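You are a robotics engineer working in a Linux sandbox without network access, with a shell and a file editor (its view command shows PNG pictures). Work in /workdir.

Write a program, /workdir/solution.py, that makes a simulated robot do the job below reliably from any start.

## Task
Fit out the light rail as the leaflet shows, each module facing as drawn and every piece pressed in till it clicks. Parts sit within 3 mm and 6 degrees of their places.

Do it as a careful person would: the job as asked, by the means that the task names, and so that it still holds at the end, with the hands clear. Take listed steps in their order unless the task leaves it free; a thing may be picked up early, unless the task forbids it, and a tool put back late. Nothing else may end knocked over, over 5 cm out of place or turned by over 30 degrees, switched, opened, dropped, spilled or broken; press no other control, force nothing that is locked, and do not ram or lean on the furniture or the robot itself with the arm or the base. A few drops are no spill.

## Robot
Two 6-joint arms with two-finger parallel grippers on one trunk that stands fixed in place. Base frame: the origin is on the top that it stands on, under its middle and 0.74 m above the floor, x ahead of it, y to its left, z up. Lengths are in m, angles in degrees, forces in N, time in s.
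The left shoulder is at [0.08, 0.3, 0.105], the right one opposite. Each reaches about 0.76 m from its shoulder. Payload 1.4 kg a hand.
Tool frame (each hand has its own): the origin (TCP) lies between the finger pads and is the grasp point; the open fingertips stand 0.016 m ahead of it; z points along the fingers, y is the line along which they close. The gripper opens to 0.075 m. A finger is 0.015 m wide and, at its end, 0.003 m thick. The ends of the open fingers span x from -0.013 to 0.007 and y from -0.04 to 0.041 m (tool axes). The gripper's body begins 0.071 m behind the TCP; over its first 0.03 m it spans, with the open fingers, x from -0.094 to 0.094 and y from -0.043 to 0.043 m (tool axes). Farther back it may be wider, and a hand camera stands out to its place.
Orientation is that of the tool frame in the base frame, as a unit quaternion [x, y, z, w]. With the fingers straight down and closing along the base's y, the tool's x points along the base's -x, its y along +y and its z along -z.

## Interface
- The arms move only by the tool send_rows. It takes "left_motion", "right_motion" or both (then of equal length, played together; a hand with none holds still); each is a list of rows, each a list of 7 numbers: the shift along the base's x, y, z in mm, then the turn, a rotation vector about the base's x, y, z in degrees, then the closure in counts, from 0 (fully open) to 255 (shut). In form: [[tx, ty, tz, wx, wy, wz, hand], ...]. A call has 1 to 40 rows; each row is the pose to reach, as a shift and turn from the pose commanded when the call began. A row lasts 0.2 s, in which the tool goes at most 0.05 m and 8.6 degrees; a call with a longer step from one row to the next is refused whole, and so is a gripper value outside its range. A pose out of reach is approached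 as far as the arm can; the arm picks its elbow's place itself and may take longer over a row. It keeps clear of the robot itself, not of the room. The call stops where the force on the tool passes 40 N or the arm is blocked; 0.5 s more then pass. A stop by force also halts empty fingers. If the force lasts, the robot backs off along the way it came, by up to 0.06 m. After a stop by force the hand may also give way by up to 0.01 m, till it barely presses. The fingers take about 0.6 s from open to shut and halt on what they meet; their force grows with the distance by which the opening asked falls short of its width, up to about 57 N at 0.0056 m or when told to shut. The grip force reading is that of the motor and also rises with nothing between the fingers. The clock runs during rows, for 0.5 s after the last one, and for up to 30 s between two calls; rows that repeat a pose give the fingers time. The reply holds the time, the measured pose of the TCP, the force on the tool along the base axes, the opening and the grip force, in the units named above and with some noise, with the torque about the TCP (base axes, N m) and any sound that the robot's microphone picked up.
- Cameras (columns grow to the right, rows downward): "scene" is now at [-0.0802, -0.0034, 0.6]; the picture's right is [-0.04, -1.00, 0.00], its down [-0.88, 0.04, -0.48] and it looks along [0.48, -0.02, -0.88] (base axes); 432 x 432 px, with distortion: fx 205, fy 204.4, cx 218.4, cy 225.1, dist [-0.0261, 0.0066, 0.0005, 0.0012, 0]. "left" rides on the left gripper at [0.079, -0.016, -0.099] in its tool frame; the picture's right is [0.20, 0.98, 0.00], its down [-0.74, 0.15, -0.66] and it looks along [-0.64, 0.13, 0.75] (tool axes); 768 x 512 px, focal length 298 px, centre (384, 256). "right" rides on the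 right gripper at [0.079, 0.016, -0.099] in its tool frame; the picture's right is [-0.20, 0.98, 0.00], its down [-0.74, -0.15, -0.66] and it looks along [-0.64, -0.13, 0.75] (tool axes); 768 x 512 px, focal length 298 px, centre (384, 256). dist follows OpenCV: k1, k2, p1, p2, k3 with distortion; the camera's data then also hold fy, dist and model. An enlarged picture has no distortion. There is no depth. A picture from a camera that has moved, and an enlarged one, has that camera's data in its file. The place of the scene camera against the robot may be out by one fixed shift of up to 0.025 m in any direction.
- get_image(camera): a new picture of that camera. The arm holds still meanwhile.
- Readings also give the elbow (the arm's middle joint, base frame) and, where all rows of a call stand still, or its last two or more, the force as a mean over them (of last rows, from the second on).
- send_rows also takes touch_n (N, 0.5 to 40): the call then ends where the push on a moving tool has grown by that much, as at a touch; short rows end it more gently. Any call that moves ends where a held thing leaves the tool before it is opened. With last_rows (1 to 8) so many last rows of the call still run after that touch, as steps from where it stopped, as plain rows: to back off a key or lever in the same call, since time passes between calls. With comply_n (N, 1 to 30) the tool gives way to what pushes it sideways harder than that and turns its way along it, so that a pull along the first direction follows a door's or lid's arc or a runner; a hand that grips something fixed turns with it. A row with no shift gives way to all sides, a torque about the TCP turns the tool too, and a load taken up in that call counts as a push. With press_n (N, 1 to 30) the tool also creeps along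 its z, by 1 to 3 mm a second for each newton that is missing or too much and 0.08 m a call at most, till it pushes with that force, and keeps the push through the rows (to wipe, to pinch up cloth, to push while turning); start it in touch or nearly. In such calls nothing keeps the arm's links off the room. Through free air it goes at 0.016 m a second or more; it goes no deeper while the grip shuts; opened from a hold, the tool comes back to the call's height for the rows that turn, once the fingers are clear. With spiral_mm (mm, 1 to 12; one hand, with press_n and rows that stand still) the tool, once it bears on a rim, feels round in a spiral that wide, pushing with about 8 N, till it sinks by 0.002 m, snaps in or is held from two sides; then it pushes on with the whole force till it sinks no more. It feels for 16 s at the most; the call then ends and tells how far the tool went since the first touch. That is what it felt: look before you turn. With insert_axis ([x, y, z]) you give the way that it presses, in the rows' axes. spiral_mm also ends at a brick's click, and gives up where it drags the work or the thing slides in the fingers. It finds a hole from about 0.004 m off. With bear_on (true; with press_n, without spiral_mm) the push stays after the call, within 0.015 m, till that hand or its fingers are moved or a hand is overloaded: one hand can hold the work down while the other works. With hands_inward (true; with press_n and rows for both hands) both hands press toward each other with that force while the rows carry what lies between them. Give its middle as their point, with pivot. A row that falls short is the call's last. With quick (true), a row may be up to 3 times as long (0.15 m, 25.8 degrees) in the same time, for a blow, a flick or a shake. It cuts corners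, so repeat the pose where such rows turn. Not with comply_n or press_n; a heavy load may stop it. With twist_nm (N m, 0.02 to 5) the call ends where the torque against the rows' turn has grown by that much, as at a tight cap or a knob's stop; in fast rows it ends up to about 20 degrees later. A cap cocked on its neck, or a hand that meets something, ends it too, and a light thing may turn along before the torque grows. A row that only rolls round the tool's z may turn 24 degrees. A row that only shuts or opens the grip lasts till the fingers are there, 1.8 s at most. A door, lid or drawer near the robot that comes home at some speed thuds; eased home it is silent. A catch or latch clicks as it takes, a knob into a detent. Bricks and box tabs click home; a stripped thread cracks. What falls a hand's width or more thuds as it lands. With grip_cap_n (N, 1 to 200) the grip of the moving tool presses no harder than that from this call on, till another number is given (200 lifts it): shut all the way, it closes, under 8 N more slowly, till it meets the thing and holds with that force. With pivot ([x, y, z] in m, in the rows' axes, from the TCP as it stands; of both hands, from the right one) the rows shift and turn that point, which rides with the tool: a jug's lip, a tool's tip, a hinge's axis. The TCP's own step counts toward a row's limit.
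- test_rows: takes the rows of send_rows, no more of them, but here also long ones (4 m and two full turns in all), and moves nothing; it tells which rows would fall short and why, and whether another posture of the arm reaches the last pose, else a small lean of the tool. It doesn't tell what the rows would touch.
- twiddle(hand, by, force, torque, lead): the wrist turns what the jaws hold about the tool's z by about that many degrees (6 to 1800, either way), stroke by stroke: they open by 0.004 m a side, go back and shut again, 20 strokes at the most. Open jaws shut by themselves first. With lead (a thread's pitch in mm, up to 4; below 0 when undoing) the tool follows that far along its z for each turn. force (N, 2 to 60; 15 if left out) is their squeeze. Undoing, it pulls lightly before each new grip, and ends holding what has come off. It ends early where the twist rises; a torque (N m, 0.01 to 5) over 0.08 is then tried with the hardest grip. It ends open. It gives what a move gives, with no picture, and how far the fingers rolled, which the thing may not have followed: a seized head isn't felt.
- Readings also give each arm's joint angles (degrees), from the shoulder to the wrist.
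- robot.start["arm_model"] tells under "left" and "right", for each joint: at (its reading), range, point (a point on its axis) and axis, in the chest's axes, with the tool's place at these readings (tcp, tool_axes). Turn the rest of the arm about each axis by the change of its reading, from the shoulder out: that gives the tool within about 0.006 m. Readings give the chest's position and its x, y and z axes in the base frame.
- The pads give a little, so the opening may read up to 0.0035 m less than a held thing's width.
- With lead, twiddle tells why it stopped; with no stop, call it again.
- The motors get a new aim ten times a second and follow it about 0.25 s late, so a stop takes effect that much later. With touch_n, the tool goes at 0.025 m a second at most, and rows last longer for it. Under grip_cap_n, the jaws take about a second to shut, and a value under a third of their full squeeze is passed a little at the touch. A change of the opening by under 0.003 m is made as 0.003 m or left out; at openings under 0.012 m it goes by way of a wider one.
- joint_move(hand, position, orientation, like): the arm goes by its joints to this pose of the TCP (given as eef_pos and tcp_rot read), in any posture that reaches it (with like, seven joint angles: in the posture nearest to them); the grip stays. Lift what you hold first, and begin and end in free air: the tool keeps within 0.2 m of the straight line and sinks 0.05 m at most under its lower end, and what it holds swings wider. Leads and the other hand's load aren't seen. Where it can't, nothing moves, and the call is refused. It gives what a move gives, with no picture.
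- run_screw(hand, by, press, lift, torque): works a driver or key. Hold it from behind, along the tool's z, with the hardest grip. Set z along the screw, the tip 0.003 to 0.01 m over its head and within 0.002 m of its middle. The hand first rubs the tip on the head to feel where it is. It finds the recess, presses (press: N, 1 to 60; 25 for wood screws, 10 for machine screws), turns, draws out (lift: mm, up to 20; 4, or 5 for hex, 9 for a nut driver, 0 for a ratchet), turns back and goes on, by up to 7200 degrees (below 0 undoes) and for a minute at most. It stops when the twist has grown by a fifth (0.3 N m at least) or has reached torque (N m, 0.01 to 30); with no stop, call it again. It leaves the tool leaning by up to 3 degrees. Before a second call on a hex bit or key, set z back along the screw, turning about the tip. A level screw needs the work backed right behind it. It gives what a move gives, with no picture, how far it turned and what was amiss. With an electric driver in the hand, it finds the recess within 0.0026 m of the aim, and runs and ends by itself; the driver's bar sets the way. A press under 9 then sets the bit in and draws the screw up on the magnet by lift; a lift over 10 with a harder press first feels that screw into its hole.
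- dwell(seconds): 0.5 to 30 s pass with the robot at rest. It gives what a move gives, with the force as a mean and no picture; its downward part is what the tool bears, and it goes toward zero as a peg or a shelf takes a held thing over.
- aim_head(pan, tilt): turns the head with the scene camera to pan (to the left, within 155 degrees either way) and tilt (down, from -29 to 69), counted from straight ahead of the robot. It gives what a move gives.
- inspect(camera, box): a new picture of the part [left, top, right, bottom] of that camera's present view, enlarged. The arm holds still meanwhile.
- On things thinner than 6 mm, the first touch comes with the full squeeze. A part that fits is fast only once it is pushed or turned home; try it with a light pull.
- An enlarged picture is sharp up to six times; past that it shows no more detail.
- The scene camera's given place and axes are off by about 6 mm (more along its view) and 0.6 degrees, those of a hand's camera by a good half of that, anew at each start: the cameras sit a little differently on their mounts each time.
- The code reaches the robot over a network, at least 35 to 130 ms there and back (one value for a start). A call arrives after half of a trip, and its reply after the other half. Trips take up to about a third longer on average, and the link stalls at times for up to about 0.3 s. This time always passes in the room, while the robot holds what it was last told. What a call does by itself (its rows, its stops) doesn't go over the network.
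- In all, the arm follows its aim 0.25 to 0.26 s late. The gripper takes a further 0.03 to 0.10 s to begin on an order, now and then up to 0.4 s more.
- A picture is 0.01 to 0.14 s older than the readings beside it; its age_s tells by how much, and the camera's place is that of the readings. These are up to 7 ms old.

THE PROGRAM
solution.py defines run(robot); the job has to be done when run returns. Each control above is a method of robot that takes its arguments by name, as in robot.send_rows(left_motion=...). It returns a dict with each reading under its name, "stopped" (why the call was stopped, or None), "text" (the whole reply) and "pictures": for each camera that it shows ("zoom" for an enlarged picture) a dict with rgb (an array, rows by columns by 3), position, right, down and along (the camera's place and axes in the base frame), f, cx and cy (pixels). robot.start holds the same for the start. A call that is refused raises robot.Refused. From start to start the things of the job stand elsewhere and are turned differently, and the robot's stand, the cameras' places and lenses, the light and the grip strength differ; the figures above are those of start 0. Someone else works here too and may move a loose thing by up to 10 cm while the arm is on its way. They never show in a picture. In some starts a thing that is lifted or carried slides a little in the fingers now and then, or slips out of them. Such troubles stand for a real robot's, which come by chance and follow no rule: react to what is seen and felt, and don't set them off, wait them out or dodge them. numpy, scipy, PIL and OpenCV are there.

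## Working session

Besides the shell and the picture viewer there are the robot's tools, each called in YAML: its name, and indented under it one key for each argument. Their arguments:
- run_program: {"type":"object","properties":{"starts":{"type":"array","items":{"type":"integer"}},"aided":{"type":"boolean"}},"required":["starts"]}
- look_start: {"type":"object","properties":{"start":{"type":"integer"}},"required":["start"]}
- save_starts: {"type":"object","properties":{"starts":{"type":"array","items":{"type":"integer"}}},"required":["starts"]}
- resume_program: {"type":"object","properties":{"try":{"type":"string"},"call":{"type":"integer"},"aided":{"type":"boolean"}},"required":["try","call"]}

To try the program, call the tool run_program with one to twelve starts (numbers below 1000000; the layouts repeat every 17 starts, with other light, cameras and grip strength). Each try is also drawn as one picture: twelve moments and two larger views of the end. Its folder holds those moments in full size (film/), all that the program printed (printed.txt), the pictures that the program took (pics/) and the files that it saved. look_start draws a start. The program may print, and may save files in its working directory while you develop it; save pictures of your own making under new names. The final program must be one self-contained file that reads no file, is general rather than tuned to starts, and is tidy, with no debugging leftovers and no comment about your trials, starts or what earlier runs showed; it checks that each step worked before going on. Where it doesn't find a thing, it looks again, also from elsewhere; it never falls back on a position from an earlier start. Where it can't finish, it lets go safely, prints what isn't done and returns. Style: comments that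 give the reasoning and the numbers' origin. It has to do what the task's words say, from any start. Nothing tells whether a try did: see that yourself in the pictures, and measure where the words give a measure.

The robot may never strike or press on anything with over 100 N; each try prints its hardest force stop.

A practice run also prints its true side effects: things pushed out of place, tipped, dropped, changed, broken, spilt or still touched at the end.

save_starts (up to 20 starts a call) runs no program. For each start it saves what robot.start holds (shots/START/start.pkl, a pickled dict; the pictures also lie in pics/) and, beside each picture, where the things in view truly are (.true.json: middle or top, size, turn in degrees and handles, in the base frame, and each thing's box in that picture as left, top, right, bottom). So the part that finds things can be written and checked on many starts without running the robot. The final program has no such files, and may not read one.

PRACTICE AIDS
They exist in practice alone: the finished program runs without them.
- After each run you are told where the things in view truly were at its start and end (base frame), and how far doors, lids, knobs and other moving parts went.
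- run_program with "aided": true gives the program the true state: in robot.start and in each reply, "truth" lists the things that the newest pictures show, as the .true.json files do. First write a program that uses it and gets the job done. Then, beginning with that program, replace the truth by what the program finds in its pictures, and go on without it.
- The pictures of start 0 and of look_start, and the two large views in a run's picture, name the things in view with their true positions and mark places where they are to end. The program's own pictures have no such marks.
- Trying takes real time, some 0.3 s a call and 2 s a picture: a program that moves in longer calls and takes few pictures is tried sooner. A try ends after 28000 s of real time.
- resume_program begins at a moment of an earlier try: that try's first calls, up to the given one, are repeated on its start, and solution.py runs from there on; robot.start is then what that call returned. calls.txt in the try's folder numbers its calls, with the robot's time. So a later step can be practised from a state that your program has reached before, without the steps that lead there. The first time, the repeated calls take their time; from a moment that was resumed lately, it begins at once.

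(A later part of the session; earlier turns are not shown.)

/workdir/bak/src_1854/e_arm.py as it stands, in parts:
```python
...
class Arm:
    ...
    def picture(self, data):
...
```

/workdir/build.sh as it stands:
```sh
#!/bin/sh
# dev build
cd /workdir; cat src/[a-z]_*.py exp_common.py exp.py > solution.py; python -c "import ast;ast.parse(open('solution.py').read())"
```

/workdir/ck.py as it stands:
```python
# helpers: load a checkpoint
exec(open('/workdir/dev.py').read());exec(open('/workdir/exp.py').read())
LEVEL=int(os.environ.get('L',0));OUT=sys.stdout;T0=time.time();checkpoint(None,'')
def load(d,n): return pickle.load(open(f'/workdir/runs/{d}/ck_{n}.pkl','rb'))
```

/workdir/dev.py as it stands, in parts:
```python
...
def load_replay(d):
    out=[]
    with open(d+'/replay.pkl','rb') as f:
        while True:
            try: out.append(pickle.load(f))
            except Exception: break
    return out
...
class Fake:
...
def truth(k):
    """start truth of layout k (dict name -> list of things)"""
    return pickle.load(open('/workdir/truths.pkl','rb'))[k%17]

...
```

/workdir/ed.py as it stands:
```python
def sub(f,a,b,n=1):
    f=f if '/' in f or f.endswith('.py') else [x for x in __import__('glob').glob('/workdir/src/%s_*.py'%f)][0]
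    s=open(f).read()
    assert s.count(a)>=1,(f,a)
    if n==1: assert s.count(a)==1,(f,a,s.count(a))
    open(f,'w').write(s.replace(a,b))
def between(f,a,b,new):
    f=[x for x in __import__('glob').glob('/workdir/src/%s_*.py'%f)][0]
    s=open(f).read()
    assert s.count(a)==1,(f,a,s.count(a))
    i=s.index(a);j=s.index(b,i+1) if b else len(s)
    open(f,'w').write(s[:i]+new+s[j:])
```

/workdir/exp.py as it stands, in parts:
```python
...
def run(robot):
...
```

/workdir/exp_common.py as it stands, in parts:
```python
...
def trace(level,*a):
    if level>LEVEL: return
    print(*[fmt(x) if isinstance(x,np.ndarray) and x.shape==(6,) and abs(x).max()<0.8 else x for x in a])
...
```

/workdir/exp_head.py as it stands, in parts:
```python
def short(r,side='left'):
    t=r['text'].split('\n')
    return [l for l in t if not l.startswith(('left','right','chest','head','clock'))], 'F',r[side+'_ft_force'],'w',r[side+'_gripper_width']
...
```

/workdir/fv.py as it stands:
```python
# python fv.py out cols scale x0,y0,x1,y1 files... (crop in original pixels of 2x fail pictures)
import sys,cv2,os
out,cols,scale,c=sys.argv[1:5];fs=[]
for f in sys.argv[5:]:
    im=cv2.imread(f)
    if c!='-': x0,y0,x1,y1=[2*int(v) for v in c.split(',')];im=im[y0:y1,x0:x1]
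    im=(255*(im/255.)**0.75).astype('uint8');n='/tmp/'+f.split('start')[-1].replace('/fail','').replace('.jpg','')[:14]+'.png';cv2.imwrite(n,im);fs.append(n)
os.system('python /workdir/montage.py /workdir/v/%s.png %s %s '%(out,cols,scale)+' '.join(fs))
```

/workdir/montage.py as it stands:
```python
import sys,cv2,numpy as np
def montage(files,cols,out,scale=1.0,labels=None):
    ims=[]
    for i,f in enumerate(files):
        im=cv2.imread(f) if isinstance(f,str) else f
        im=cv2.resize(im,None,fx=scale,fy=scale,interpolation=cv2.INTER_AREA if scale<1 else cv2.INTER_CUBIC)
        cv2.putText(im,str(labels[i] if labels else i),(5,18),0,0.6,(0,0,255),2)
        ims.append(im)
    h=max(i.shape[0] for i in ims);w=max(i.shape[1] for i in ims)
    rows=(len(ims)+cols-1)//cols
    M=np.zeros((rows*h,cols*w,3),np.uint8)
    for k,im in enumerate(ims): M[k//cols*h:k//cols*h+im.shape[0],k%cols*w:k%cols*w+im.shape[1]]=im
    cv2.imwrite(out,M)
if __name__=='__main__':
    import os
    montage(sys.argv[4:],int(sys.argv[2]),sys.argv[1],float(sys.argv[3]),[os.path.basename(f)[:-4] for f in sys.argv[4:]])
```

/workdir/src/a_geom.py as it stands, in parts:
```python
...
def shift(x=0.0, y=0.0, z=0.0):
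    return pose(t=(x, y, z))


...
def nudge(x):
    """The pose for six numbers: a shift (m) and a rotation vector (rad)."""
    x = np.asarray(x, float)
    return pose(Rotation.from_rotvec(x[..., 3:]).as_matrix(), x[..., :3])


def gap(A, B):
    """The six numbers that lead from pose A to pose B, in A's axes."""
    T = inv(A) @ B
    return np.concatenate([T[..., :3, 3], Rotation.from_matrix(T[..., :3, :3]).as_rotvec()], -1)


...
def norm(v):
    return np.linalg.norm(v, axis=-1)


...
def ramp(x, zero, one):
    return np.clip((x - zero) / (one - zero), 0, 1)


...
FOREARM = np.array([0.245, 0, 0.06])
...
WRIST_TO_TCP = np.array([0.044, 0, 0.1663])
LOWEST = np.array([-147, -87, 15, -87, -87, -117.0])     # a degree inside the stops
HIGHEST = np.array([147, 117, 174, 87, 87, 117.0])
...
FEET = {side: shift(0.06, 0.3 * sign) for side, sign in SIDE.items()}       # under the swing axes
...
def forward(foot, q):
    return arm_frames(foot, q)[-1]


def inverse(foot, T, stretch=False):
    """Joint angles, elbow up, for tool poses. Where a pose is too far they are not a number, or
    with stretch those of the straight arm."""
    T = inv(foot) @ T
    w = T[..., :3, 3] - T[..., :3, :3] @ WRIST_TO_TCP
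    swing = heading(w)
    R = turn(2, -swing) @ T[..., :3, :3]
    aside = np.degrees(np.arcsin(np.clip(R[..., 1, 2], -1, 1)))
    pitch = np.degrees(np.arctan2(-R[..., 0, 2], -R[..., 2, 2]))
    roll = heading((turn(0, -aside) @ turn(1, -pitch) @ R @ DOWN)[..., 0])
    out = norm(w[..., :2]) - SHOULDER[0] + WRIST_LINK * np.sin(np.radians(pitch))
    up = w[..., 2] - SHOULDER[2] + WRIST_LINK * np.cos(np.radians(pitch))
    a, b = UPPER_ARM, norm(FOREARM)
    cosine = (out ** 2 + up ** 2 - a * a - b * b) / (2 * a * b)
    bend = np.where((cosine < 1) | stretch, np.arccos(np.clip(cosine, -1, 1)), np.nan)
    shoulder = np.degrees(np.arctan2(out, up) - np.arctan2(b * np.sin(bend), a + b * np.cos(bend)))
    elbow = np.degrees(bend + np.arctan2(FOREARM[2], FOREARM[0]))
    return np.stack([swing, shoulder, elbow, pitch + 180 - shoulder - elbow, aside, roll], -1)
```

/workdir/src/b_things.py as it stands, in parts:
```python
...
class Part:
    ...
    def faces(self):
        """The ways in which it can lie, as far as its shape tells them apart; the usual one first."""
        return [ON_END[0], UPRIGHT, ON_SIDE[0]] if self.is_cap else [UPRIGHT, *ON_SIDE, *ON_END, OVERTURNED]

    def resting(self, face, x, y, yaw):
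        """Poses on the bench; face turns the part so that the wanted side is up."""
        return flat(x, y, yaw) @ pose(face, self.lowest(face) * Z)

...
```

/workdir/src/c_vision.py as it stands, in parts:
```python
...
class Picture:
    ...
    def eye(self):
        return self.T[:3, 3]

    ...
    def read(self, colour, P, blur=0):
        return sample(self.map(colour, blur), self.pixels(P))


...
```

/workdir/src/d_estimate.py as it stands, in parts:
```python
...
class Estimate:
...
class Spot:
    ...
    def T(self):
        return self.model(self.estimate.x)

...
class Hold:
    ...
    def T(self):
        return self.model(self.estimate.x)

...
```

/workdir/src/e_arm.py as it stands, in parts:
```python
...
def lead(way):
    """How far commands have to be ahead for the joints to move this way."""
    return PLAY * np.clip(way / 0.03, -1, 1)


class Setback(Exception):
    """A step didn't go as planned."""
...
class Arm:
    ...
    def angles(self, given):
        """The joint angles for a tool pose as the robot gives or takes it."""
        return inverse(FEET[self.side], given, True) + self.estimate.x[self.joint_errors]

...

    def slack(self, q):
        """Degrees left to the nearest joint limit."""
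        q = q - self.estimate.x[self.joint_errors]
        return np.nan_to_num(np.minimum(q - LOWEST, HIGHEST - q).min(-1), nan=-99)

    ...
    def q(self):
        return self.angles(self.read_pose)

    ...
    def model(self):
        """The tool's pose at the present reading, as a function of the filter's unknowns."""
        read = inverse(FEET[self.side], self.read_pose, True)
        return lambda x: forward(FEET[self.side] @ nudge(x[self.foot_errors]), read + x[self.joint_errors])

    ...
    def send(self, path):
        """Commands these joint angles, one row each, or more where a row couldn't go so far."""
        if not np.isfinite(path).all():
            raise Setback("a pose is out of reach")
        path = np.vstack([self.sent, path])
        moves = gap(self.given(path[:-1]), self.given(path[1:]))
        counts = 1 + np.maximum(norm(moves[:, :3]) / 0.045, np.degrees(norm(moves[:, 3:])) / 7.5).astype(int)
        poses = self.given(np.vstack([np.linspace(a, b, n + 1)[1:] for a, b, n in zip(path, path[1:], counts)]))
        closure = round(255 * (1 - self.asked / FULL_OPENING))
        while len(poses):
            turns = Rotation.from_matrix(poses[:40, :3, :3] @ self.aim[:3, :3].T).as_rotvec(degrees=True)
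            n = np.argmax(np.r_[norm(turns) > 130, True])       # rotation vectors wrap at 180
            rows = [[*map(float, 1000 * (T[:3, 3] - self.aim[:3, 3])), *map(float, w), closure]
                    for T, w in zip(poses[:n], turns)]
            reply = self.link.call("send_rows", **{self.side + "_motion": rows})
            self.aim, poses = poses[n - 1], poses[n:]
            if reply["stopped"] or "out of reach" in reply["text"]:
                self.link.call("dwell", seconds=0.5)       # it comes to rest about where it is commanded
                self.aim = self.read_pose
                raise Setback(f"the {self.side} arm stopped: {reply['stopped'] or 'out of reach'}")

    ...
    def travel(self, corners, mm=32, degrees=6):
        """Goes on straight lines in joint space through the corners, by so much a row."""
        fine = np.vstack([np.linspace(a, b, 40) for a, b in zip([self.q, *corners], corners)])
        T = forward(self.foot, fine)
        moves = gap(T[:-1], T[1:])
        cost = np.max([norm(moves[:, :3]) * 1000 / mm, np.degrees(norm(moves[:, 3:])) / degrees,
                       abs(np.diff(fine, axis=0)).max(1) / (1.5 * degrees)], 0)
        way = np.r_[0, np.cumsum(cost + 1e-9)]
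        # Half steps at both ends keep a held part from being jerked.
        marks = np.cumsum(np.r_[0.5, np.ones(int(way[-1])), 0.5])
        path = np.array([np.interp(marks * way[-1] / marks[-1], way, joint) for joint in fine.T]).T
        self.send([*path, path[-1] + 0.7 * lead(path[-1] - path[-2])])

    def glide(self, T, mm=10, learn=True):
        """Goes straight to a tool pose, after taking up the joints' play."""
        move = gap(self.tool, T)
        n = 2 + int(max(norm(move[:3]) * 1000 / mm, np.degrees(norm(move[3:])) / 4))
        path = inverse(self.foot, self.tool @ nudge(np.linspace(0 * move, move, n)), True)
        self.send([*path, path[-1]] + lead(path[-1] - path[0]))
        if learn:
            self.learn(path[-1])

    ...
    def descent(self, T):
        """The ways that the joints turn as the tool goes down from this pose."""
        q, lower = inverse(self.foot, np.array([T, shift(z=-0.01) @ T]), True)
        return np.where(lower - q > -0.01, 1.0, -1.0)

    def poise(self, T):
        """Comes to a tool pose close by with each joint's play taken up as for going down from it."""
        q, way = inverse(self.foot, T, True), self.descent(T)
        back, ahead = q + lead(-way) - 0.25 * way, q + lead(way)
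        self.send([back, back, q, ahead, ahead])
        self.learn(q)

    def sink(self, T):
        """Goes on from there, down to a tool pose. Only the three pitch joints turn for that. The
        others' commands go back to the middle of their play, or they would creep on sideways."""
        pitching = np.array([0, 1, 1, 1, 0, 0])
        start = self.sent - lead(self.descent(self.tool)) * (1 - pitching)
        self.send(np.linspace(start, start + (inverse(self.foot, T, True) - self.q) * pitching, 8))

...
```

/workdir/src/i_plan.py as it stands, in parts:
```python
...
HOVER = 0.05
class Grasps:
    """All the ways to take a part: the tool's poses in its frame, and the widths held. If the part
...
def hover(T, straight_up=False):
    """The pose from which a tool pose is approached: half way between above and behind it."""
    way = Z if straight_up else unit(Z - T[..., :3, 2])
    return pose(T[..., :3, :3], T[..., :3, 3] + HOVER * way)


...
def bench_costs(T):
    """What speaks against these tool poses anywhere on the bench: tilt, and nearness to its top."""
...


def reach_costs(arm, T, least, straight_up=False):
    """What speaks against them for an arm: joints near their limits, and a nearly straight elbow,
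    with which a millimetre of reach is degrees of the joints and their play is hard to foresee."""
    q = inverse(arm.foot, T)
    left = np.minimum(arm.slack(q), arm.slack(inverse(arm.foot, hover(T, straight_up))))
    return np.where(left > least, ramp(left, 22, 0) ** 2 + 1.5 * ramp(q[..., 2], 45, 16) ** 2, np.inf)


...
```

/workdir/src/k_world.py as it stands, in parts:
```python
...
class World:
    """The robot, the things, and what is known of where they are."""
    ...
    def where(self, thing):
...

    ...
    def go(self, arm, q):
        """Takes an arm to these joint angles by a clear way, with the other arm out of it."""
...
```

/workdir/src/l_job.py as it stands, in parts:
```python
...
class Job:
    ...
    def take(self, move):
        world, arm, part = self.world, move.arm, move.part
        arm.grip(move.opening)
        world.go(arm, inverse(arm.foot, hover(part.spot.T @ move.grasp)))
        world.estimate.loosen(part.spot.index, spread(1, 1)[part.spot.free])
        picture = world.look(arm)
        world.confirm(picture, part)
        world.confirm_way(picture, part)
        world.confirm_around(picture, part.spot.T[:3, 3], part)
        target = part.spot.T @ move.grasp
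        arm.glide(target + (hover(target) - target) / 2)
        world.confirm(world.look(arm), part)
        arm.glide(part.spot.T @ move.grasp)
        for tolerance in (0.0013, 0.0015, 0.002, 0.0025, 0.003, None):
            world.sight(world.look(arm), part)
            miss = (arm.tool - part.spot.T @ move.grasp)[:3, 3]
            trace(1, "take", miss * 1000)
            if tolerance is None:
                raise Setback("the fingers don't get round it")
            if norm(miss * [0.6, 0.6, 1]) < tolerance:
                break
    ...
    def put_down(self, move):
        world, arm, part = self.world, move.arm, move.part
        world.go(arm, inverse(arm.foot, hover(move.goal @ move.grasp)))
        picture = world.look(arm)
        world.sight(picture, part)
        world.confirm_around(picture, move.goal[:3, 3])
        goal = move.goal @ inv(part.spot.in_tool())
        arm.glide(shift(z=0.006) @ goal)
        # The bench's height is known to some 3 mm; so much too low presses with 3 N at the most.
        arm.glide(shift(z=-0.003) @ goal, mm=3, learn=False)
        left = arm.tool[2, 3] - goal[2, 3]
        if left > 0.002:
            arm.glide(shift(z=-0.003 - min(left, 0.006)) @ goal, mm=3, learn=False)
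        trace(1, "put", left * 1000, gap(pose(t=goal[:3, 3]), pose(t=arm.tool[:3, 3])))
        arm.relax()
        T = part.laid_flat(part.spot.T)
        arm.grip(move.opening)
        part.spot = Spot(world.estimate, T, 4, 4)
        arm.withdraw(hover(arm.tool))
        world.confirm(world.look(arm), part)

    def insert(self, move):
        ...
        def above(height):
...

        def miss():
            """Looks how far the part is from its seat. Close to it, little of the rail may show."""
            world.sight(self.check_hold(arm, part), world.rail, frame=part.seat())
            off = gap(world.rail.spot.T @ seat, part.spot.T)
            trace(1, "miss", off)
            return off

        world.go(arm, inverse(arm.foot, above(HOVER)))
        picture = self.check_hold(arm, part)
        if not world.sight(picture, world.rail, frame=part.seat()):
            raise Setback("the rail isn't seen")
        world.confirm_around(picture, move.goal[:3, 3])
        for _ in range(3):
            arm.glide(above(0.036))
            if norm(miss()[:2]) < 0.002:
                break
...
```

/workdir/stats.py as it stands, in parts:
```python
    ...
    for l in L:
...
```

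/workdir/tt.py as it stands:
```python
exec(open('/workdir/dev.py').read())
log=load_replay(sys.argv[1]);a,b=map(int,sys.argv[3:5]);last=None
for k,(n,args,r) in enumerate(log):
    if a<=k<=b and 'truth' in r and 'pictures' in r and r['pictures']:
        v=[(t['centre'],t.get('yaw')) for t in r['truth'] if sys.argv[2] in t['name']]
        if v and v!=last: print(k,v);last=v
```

```bash
cd /workdir && export OMP_NUM_THREADS=1 && python - <<'E'
exec(open('/workdir/dev.py').read())
for k in range(17):
    for t in truth(k):
        if 'module' in t['name'] or 'cap' in t['name']:
            c=np.array(t['centre']);s=min(FEET,key=lambda s:norm(c[:2]-FEET[s][:2,3]));r=norm(c[:2]-FEET[s][:2,3])
            if r>0.6:
                p=Part('x','dark' if 'cap' in t['name'] else 'red',1);T=p.resting(p.faces()[0],*c[:2],t['yaw']);G=Grasps(p);P=T@G.poses
                b=bench_costs(P);q=inverse(FEET[s],P);qh=inverse(FEET[s],hover(P));ok=(b<np.inf)&(np.nan_to_num(np.minimum(q-LOWEST,HIGHEST-q).min(1),nan=-9)>1)
                e=np.where(ok,np.fmin(q[:,2],qh[:,2]),0);i=np.argsort(-e)[:3]
                print(k,t['name'],round(r,3),e[i].round(),b[i].round(1),G.widths[i],[round(np.degrees(np.arccos(-P[j,2,2]))) for j in i])
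E
```

```text
0 feed module 0.68 [47. 31. 27.] [1.1 1.1 2.1] [0.06 0.06 0.06] [50, 50, 45]
1 feed module 0.656 [47. 35. 31.] [1.1 1.1 2.1] [0.06 0.06 0.06] [50, 50, 45]
3 red light module 0.622 [67. 58. 57.] [1.1 2.1 1.1] [0.04 0.04 0.04] [50, 45, 50]
8 yellow light module 0.617 [80. 73. 72.] [1.1 1.1 2.1] [0.06 0.06 0.06] [50, 50, 45]
9 yellow light module 0.652 [62. 53. 51.] [1.1 1.1 2.1] [0.06 0.06 0.06] [50, 50, 45]
12 yellow light module 0.622 [63. 54. 53.] [1.1 2.1 1.1] [0.04 0.04 0.04] [50, 45, 50]
13 end cap 0.678 [39. 25.  0.] [1.9 1.9 1.4] [0.04 0.04 0.03] [50, 50, 40]
```

```bash
cd /workdir && python - <<'E'
from ed import *
sub('a','''def inverse(foot, T, stretch=False):
    """Joint angles, elbow up, for tool poses. Where a pose is too far they are not a number, or
    with stretch those of the straight arm."""''','''def inverse(foot, T, least_elbow=None):
    """Joint angles, elbow up, for tool poses; not a number where a pose is too far. Given a least
    angle for the elbow, the arm instead points there and falls short."""''')
sub('a','''    bend = np.where((cosine < 1) | stretch, np.arccos(np.clip(cosine, -1, 1)), np.nan)
''','''    bend, straight = np.arccos(np.clip(cosine, -1, 1)), np.arctan2(FOREARM[2], FOREARM[0])
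    if least_elbow is None:
        bend = np.where(cosine < 1, bend, np.nan)
    else:
        bend = np.maximum(bend, np.radians(least_elbow) - straight)
''')
sub('a','elbow = np.degrees(bend + np.arctan2(FOREARM[2], FOREARM[0]))','elbow = np.degrees(bend + straight)')
sub('a','LOWEST = np.array([-147, -87, 15, -87, -87, -117.0])     # a degree inside the stops','# A degree inside the stops. The elbow is straight at 14, near which the robot loses its way.\nLOWEST = np.array([-147, -87, 21, -87, -87, -117.0])')
sub('e','inverse(FEET[self.side], given, True)','inverse(FEET[self.side], given, 0)')
sub('e','inverse(FEET[self.side], self.read_pose, True)','inverse(FEET[self.side], self.read_pose, 0)')
sub('e','''    def slack(self, q):''','''    def solve(self, T):
        """The joint angles that bring the tool to these poses, or as near as the elbow allows."""
        return inverse(self.foot, T, LOWEST[2] + 1 + self.estimate.x[self.joint_errors[2]])

    def slack(self, q):''')
sub('e','inverse(self.foot, self.tool @ nudge(np.linspace(0 * move, move, n)), True)','self.solve(self.tool @ nudge(np.linspace(0 * move, move, n)))')
sub('e','inverse(self.foot, np.array([T, shift(z=-0.01) @ T]), True)','self.solve(np.array([T, shift(z=-0.01) @ T]))')
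sub('e','q, way = inverse(self.foot, T, True), self.descent(T)','q, way = self.solve(T), self.descent(T)')
sub('e','(inverse(self.foot, T, True) - self.q)','(self.solve(T) - self.q)')
sub('e','''        self.send([*path, path[-1] + 0.7 * lead(path[-1] - path[-2])])
''','''        self.send([*path, path[-1] + 0.7 * lead(path[-1] - path[-2])])
        miss = gap(forward(self.foot, path[-1]), self.tool)
        if norm(miss[:3]) > 0.015:          # more than friction explains, so the command has shifted
            trace(1, "RESYNC", miss)
            self.aim = self.aim @ nudge(miss)
''')
sub('i','1.5 * ramp(q[..., 2], 45, 16) ** 2','3 * ramp(q[..., 2], 55, 21) ** 2')
sub('l','''        target = part.spot.T @ move.grasp
''','''        target = part.spot.T @ move.grasp
        if arm.slack(inverse(arm.foot, target)) < 0:
            raise Setback("seen from close by, that grasp is out of reach")
''')
sub('l','world.go(arm, inverse(arm.foot, hover(part.spot.T @ move.grasp)))','world.go(arm, arm.solve(hover(part.spot.T @ move.grasp)))')
sub('l','world.go(arm, inverse(arm.foot, hover(move.goal @ move.grasp)))','world.go(arm, arm.solve(hover(move.goal @ move.grasp)))')
sub('l','world.go(arm, inverse(arm.foot, above(HOVER)))','world.go(arm, arm.solve(above(HOVER)))')
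sub('e','''        if not np.isfinite(path).all():
            raise Setback("a pose is out of reach")
''','')
E
grep -n "True)" src/e_arm.py; ./build.sh
```

```text
151:            turns = Rotation.from_matrix(poses[:40, :3, :3] @ self.aim[:3, :3].T).as_rotvec(degrees=True)
188:    def glide(self, T, mm=10, learn=True):
```

run_program:
  starts: [52,53,54,55,56,60]
  aided: true

```text
start 52: the program ran to its end; ended at 194 s after 141 calls; force stops 0; side effects: none; picture: runs/030_start52/film.png
truly, at the start (base frame, m): feed module middle [0.698, 0.454, 0.013], turned 132.0 degrees; green light module middle [0.65, 0.261, 0.016], turned 127.0 degrees; red light module middle [0.123, -0.017, 0.016], turned 100.0 degrees; white light module middle [0.35, 0.262, 0.016], turned 165.0 degrees; yellow light module middle [0.367, -0.14, 0.016], turned 67.0 degrees; purple light module middle [0.251, -0.243, 0.016], turned 64.0 degrees; end cap middle [0.155, 0.079, 0.011], turned 67.0 degrees; end cap middle [0.325, 0.157, 0.011], turned 96.0 degrees; light rail leaflet middle [0.301, 0.507, 0.133], turned 52.0 degrees
truly, at the end (base frame, m): feed module middle [0.698, 0.454, 0.013], turned 132.0 degrees; green light module middle [0.65, 0.261, 0.016], turned 127.0 degrees; red light module middle [0.123, -0.017, 0.016], turned 100.0 degrees; white light module middle [0.35, 0.262, 0.016], turned 165.0 degrees; yellow light module middle [0.367, -0.14, 0.016], turned 67.0 degrees; purple light module middle [0.251, -0.243, 0.016], turned 64.0 degrees; end cap middle [0.155, 0.079, 0.011], turned 67.0 degrees; end cap middle [0.325, 0.157, 0.011], turned 96.0 degrees; light rail leaflet middle [0.301, 0.507, 0.133], turned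 52.0 degrees
NOT DONE {'no grasp leads to its seat': 30} real 179

start 53: the program ran to its end; ended at 704 s after 433 calls; force stops 1, the hardest at 40 N; side effects: none; picture: runs/030_start53/film.png
truly, at the start (base frame, m): feed module middle [0.229, -0.478, 0.013], turned -153.0 degrees; green light module middle [0.32, -0.471, 0.016], turned 71.0 degrees; red light module middle [0.362, 0.109, 0.016], turned 67.0 degrees; white light module middle [0.374, -0.58, 0.016], turned 20.0 degrees; yellow light module middle [0.14, 0.194, 0.016], turned 161.0 degrees; purple light module middle [0.322, 0.264, 0.016], turned -103.0 degrees; end cap middle [0.336, -0.162, 0.011], turned 106.0 degrees; end cap middle [0.137, -0.412, 0.011], turned 58.0 degrees; light rail leaflet middle [0.546, -0.245, 0.133], turned -88.0 degrees
truly, at the end (base frame, m): feed module middle [0.235, 0.005, 0.021], turned -90.0 degrees; green light module middle [0.235, -0.057, 0.024], turned -90.0 degrees; red light module middle [0.235, -0.119, 0.024], turned -90.0 degrees; white light module middle [0.235, -0.181, 0.024], turned -90.0 degrees; yellow light module middle [0.235, -0.243, 0.024], turned -90.0 degrees; purple light module middle [0.235, -0.305, 0.024], turned -90.0 degrees; end cap middle [0.235, 0.049, 0.023], turned -90.0 degrees; end cap middle [0.235, -0.349, 0.023], turned 90.0 degrees
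DONE {"the green module isn't where it was": 1, 'the left arm stopped: stopped in row 3 (left ': 1, "the second end cap isn't where it was": 1} real 514

start 54: the program ran to its end; ended at 547 s after 338 calls; force stops 1, the hardest at 40 N; side effects: none; picture: runs/030_start54/film.png
truly, at the start (base frame, m): feed module middle [0.221, -0.075, 0.013], turned 144.0 degrees; green light module middle [0.114, -0.143, 0.016], turned 109.0 degrees; red light module middle [0.523, 0.716, 0.016], turned 74.0 degrees; white light module middle [0.372, 0.04, 0.016], turned -74.0 degrees; yellow light module middle [0.532, 0.546, 0.016], turned -177.0 degrees; purple light module middle [0.329, 0.332, 0.016], turned -91.0 degrees; end cap middle [0.422, 0.15, 0.011], turned 101.0 degrees; end cap middle [0.178, 0.014, 0.011], turned -70.0 degrees; light rail leaflet middle [0.633, -0.029, 0.133], turned -130.0 degrees
truly, at the end (base frame, m): feed module middle [0.488, 0.367, 0.021], turned -135.0 degrees; green light module middle [0.444, 0.324, 0.025], turned -135.0 degrees; red light module middle [0.523, 0.716, 0.016], turned 74.0 degrees; white light module middle [0.372, 0.04, 0.016], turned -74.0 degrees; yellow light module middle [0.532, 0.546, 0.016], turned -177.0 degrees; purple light module middle [0.329, 0.332, 0.016], turned -91.0 degrees; end cap middle [0.422, 0.15, 0.011], turned 101.0 degrees; end cap middle [0.178, 0.014, 0.011], turned -70.0 degrees
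NOT DONE {'the left arm stopped: stopped in row 3 (left ': 1, "the red module isn't where it was": 30} real 433

start 55: the program ran to its end; ended at 738 s after 457 calls; force stops 0; side effects: none; picture: runs/030_start55/film.png
truly, at the start (base frame, m): feed module middle [0.084, 0.081, 0.013], turned -5.0 degrees; green light module middle [0.115, -0.139, 0.016], turned 0.0 degrees; red light module middle [0.415, 0.193, 0.016], turned -24.0 degrees; white light module middle [0.177, -0.237, 0.016], turned -155.0 degrees; yellow light module middle [0.207, 0.16, 0.016], turned -145.0 degrees; purple light module middle [0.278, 0.08, 0.016], turned -144.0 degrees; end cap middle [0.211, -0.013, 0.011], turned -108.0 degrees; end cap middle [0.034, -0.087, 0.011], turned -97.0 degrees; light rail leaflet middle [0.538, -0.045, 0.133], turned -117.0 degrees
truly, at the end (base frame, m): feed module middle [0.346, 0.226, 0.021], turned -135.0 degrees; green light module middle [0.303, 0.182, 0.024], turned -135.0 degrees; red light module middle [0.258, 0.138, 0.024], turned -135.0 degrees; white light module middle [0.215, 0.095, 0.024], turned -135.0 degrees; yellow light module middle [0.171, 0.051, 0.024], turned -135.0 degrees; purple light module middle [0.127, 0.007, 0.024], turned -135.0 degrees; end cap middle [0.096, -0.024, 0.023], turned 45.0 degrees; end cap middle [0.378, 0.257, 0.023], turned 45.0 degrees
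DONE {"its ribs can't be seen": 5} real 503

start 56: the program ran to its end; ended at 578 s after 389 calls; force stops 0; side effects: none; picture: runs/030_start56/film.png
truly, at the start (base frame, m): feed module middle [0.247, -0.16, 0.013], turned -131.0 degrees; green light module middle [-0.044, 0.149, 0.016], turned 101.0 degrees; red light module middle [0.245, 0.269, 0.016], turned -80.0 degrees; white light module middle [0.331, 0.13, 0.016], turned 131.0 degrees; yellow light module middle [0.625, 0.195, 0.016], turned 10.0 degrees; purple light module middle [0.453, 0.044, 0.016], turned 79.0 degrees; end cap middle [0.494, 0.481, 0.011], turned 106.0 degrees; end cap middle [0.307, 0.024, 0.011], turned 138.0 degrees; light rail leaflet middle [0.536, -0.091, 0.133], turned -135.0 degrees
truly, at the end (base frame, m): feed module middle [0.417, 0.297, 0.021], turned -135.0 degrees; green light module middle [0.374, 0.253, 0.024], turned -135.0 degrees; red light module middle [0.329, 0.209, 0.024], turned -135.0 degrees; white light module middle [0.286, 0.166, 0.024], turned -135.0 degrees; yellow light module middle [0.242, 0.122, 0.024], turned -135.0 degrees; purple light module middle [0.198, 0.078, 0.025], turned -135.0 degrees; end cap middle [0.167, 0.046, 0.024], turned 44.0 degrees; end cap middle [0.448, 0.328, 0.023], turned 45.0 degrees
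DONE {"the green module isn't where it was": 1} real 456

start 60: the program ran to its end; ended at 658 s after 432 calls; force stops 1, the hardest at 40 N; side effects: none; picture: runs/030_start60/film.png
truly, at the start (base frame, m): feed module middle [0.264, 0.038, 0.013], turned -30.0 degrees; green light module middle [0.337, -0.062, 0.016], turned 143.0 degrees; red light module middle [0.624, 0.449, 0.016], turned -159.0 degrees; white light module middle [0.056, 0.109, 0.016], turned 73.0 degrees; yellow light module middle [0.598, 0.669, 0.016], turned -44.0 degrees; purple light module middle [0.348, 0.328, 0.016], turned 144.0 degrees; end cap middle [0.425, 0.413, 0.011], turned -54.0 degrees; end cap middle [0.525, 0.278, 0.011], turned -93.0 degrees; light rail leaflet middle [0.645, 0.064, 0.133], turned -154.0 degrees
truly, at the end (base frame, m): feed module middle [0.488, 0.368, 0.021], turned -135.0 degrees; green light module middle [0.444, 0.323, 0.025], turned -135.0 degrees; red light module middle [0.4, 0.28, 0.024], turned -135.0 degrees; white light module middle [0.357, 0.236, 0.024], turned -135.0 degrees; yellow light module middle [0.312, 0.192, 0.024], turned -135.0 degrees; purple light module middle [0.269, 0.148, 0.025], turned -135.0 degrees; end cap middle [0.238, 0.118, 0.023], turned 45.0 degrees; end cap middle [0.519, 0.398, 0.023], turned -135.0 degrees
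DONE {"it isn't seen in the fingers": 1, 'the left arm stopped: stopped in row 4 (left ': 1} real 566
```

```bash
cd /workdir && export OMP_NUM_THREADS=1 && python stats.py runs/030_start*; python - <<'E'
exec(open('/workdir/dev.py').read())
for s in (53,54,60):
  log=load_replay('runs/030_start%d'%s)
  for k,(n,a,r) in enumerate(log):
    if r.get('stopped'): print(s,k,r['stopped'][:90],'snap' in r['text'],[ (log[j][2].get('left_ft_force') or [0]*3)[2] for j in range(k-3,k+2)],len(a['left_motion']),r['left_eef_pos'])
E
sed -n '/== green/,$p' runs/030_start54/log.txt | head -24 | cut -c1-170; ls runs/030_start54/fail* | head -5; grep -B3 -A6 "ribs can" runs/030_start55/log.txt | cut -c1-150 | head -40;  grep -B6 -A3 "seen in the f" runs/030_start60/log.txt | cut -c1-170
```

```text
34 pre sd [0.43 0.43 0.88 0.17 0.12 0.16] post mean [-0.04 -0.03  5.73  0.03  0.09  0.02] sd [0.5  0.16 0.46 0.18 0.24 0.14] drift sd [0.48 0.43] max [1.25 0.37 6.56 0.36 1.07 0.37]
poise [ 0  6 10  9  4  4  1] press [ 0  0  1 21 10  2] take [ 0 36 13  2] F [13.66 15.5  19.27 22.3 ]
53 188 stopped in row 3 (left hand): the force on the tool passed its limit at 40 N (the readings True [9.5, 10.9, 16.4, 0.3, 2.1] 4 [0.2317, -0.1175, 0.0397]
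54 94 stopped in row 3 (left hand): the force on the tool passed its limit at 40 N (the readings True [9.5, 14.6, 17.1, 0.1, 0.4] 4 [0.488, 0.3658, 0.0373]
60 219 stopped in row 4 (left hand): the force on the tool passed its limit at 40 N (the readings True [10.4, 15.0, 16.9, 0.0, 1.3] 4 [0.3531, 0.2338, 0.0361]
== green module True call 127 clock 192 real 146
PLAN red module left False 6.3 tilt 40 40 elbow [ 34. 108.]
sight red module False 0.23 31 moved [1.43 -4.32 0.14 | -0.64 -0.46 -2.45] sig [1.76 2.25 1.93 | 0.60 0.48 0.58]
sight red module False 0.82 111 moved [5.59 -3.15 9.43 | -0.68 -1.25 0.26] sig [8.66 8.78 1.93 | 0.60 0.48 11.33]
  unseen red module 132
  @call 133
red module: the red module isn't where it was
PLAN red module left False 8.2 tilt 40 40 elbow [ 33. 108.]
sight red module False 0.18 25 moved [-4.05 4.89 -7.06 | 0.54 0.24 -0.03] sig [3.37 4.17 3.04 | 0.68 0.56 1.72]
sight red module False 0.84 114 moved [-12.49 5.27 -20.42 | 0.31 3.01 -0.86] sig [9.13 9.45 3.04 | 0.68 0.56 11.44]
  unseen red module 141
  @call 142
red module: the red module isn't where it was
PLAN red module left False 9.7 tilt 40 40 elbow [ 33. 108.]
sight red module False 0.15 21 moved [-1.65 -3.51 0.47 | -0.36 -0.35 -2.52] sig [2.00 2.59 2.33 | 0.63 0.50 0.59]
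sight red module False 0.21 29 moved [9.33 -4.17 -2.42 | -0.37 0.04 -3.69] sig [8.72 8.87 2.33 | 0.63 0.50 11.33]
  unseen red module 149
  @call 150
red module: the red module isn't where it was
PLAN red module left False 11.2 tilt 40 40 elbow [ 34. 108.]
sight red module False 0.14 19 moved [1.32 8.85 -1.24 | 0.16 0.11 0.32] sig [3.52 4.52 3.58 | 0.72 0.61 1.74]
sight red module False 0.86 117 moved [-11.68 9.36 -23.46 | 1.71 3.13 -0.09] sig [9.18 9.61 3.58 | 0.72 0.61 11.45]
  unseen red module 157
  @call 158
runs/030_start54/fail_132_red.jpg
runs/030_start54/fail_141_red.jpg
runs/030_start54/fail_149_red.jpg
runs/030_start54/fail_157_red.jpg
runs/030_start54/fail_165_red.jpg
press True [-1.9, -2.5, 17.9] [0.60 0.82 -1.83 | 0.07 -0.20 0.02]
== purple module True call 303 clock 471 real 321
  @call 307
first end cap: its ribs can't be seen
  @call 309
first end cap: its ribs can't be seen
  @call 311
first end cap: its ribs can't be seen
  @call 313
first end cap: its ribs can't be seen
  @call 319
first end cap: its ribs can't be seen
ribs 0.18 0.08 0.7 0.7 0.19
PLAN first end cap right False 7.6 tilt 0 0 elbow [137. 117.]
take [ 1.01 -0.85 -0.68]
grip 0.0298 54.8
HELD False 6.8 [  10. -530.   11.] 1
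put 4.482201162974743 [0.51 1.62 4.28 | 0.00 0.00 0.00]
miss [0.14 0.38 10.71 | 0.04 -0.10 -0.05]
sight red module False 0.53 45 moved [-0.46 -0.05 -0.05 | 0.10 0.22 -0.12] sig [0.79 0.71 0.75 | 0.44 0.58 0.41]
sight red module False 0.58 49 moved [-0.50 0.05 0.51 | 0.03 1.37 -0.42] sig [4.31 0.71 4.30 | 0.44 8.49 0.41]
sight red module False 0.56 48 moved [-0.51 0.03 0.50 | -0.01 1.37 -0.37] sig [9.93 0.71 9.93 | 0.44 28.29 0.41]
  unseen red module 162
  @call 162
red module: it isn't seen in the fingers
HELD True 3.1 [400.88 272.5   20.  ] 35
sight red module True 0.64 62 moved [0.54 0.06 0.19 | -0.09 -0.02 0.18] sig [0.79 0.71 0.75 | 0.44 0.58 0.41]
sight red module False 0.64 62 moved [0.57 0.08 0.20 | -0.05 -0.02 0.17] sig [4.31 0.71 4.30 | 0.44 8.49 0.41]
```

```bash
cd /workdir && export OMP_NUM_THREADS=1 && python fv.py a54 3 0.5 180,60,620,400 runs/030_start54/fail_132_red.jpg runs/030_start54/fail_141_red.jpg runs/030_start54/fail_149_red.jpg runs/030_start60/fail_162_red.jpg; python tt.py runs/030_start54 red 120 160;  sed -n '1,12p' runs/030_start54/log.txt | cut -c1-170
```

```text
120 [([0.523, 0.716, 0.016], 74.0)]
fingers 0.98 [3.37 -3.80 -1.42 | -0.06 0.00 0.30]
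sight rail False 0.53 247 moved [-26.26 11.61 10.15 | 1.52 -0.50 -0.05] sig [36.96 37.75 17.62 | 4.16 4.08 4.22]
sight rail False 0.53 248 moved [-26.24 11.62 10.23 | 1.57 -0.49 -0.05] sig [38.93 39.82 20.20 | 4.50 4.34 4.51]
  unseen rail 41
calibrate left rail [-10.  -8.  68.  80.   0. 105.] False [np.float64(0.0), np.float64(0.0), np.float64(0.0), np.float64(0.0), np.float64(0.0), np.float64(0.0)]
sight rail False 0.35 163 moved [34.45 9.38 -1.60 | -2.12 4.19 0.84] sig [38.72 37.06 18.19 | 4.09 4.21 4.26]
sight rail False 0.47 190 moved [-24.89 4.21 -4.23 | -3.61 4.02 0.99] sig [40.99 38.81 20.55 | 4.34 4.56 4.55]
  unseen rail 44
calibrate left rail [ 10.  -8.  68.  80.   0. -75.] False [np.float64(0.0), np.float64(0.0), np.float64(0.0), np.float64(0.0), np.float64(0.0), np.float64(0.0)]
fingers 0.89 [0.62 3.68 -1.23 | 0.30 0.06 -0.15]
sight rail True 0.78 309 moved [-2.95 5.60 -3.23 | -0.13 -0.03 0.77] sig [5.20 6.39 6.77 | 1.05 0.98 0.79]
sight rail False 0.78 309 moved [-2.96 5.59 -3.22 | -0.14 -0.03 0.77] sig [10.87 12.03 12.77 | 1.54 2.29 1.66]
```

View /workdir/v/a54.png

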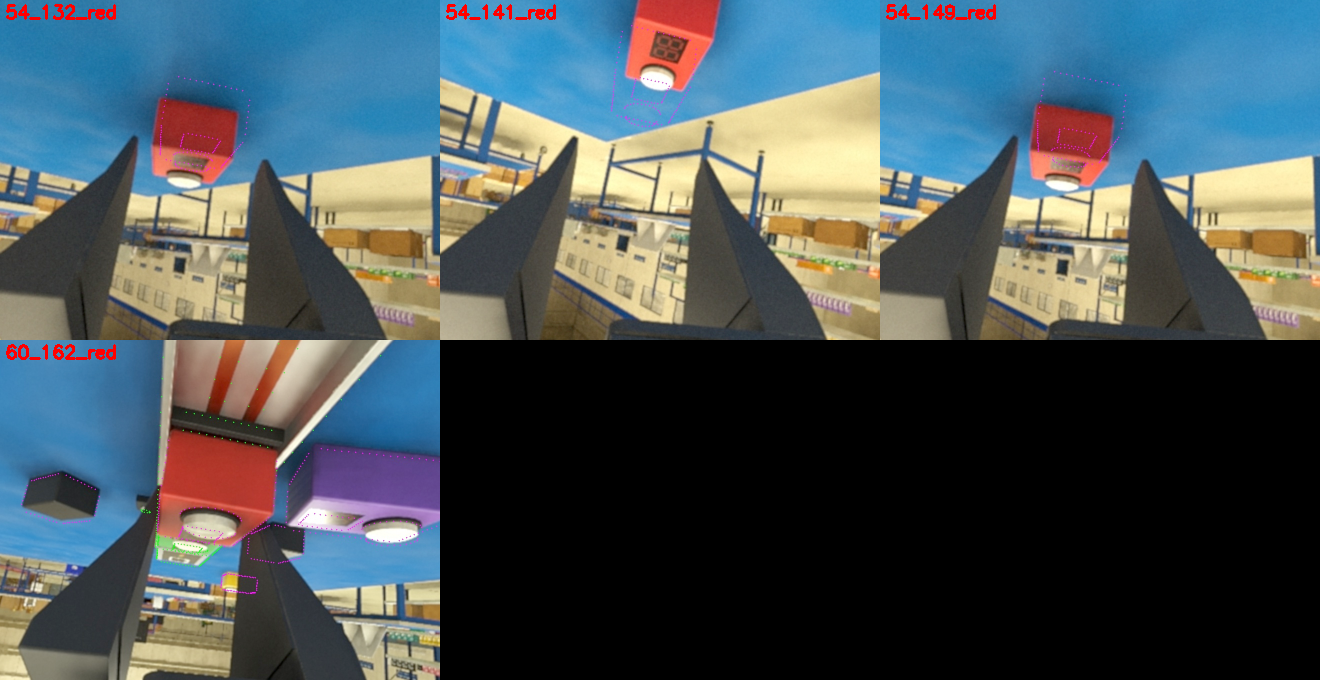

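```bash
cd /workdir && export OMP_NUM_THREADS=1 && cat > sagdump.py <<'E'
# replays a run and dumps accepted hand sightings of level things
exec(open('/workdir/ck.py').read())
d=sys.argv[1];rec=[];_u=Estimate.update;last={}
def upd(self,model,index,seen,cover):
    r=_u(self,model,index,seen,cover)
    if r: last['m']=(seen,cover)
    return r
Estimate.update=upd
old=World.sight
def s(self,picture,thing,**o):
    r=old(self,picture,thing,**o)
    if r and picture.camera in self.arms and isinstance(thing.spot,Spot) and thing is not self.leaflet:
        a=picture.camera
        rec.append(dict(side=a.side,q=inverse(FEET[a.side],a.read_pose,0),mount=a.mount@nudge(self.estimate.x[a.mount_errors]),seen=last['m'][0],cover=last['m'][1],T=thing.spot.T@o.get('frame',np.eye(4)),name=thing.name,spot=int(thing.spot.index[0]),call=CALLS[0],frame=o.get('frame',np.eye(4)),T0=thing.spot.T))
    return r
World.sight=s
sys.stdout=open('/dev/null','w');OUT=sys.stdout
try: run(Fake(d))
except Diverged as e: pass
pickle.dump(rec,open('/tmp/sag_%s.pkl'%d[-2:],'wb'))
sys.stderr.write('%s %d %d\n'%(d,len(rec),CALLS[0]))
E
(for s in 53 55; do python sagdump.py runs/030_start$s; done) & (for s in 56 60; do python sagdump.py runs/030_start$s; done); wait
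```

```text
runs/030_start56 100 389
runs/030_start53 105 433
runs/030_start60 104 432
runs/030_start55 112 457
```

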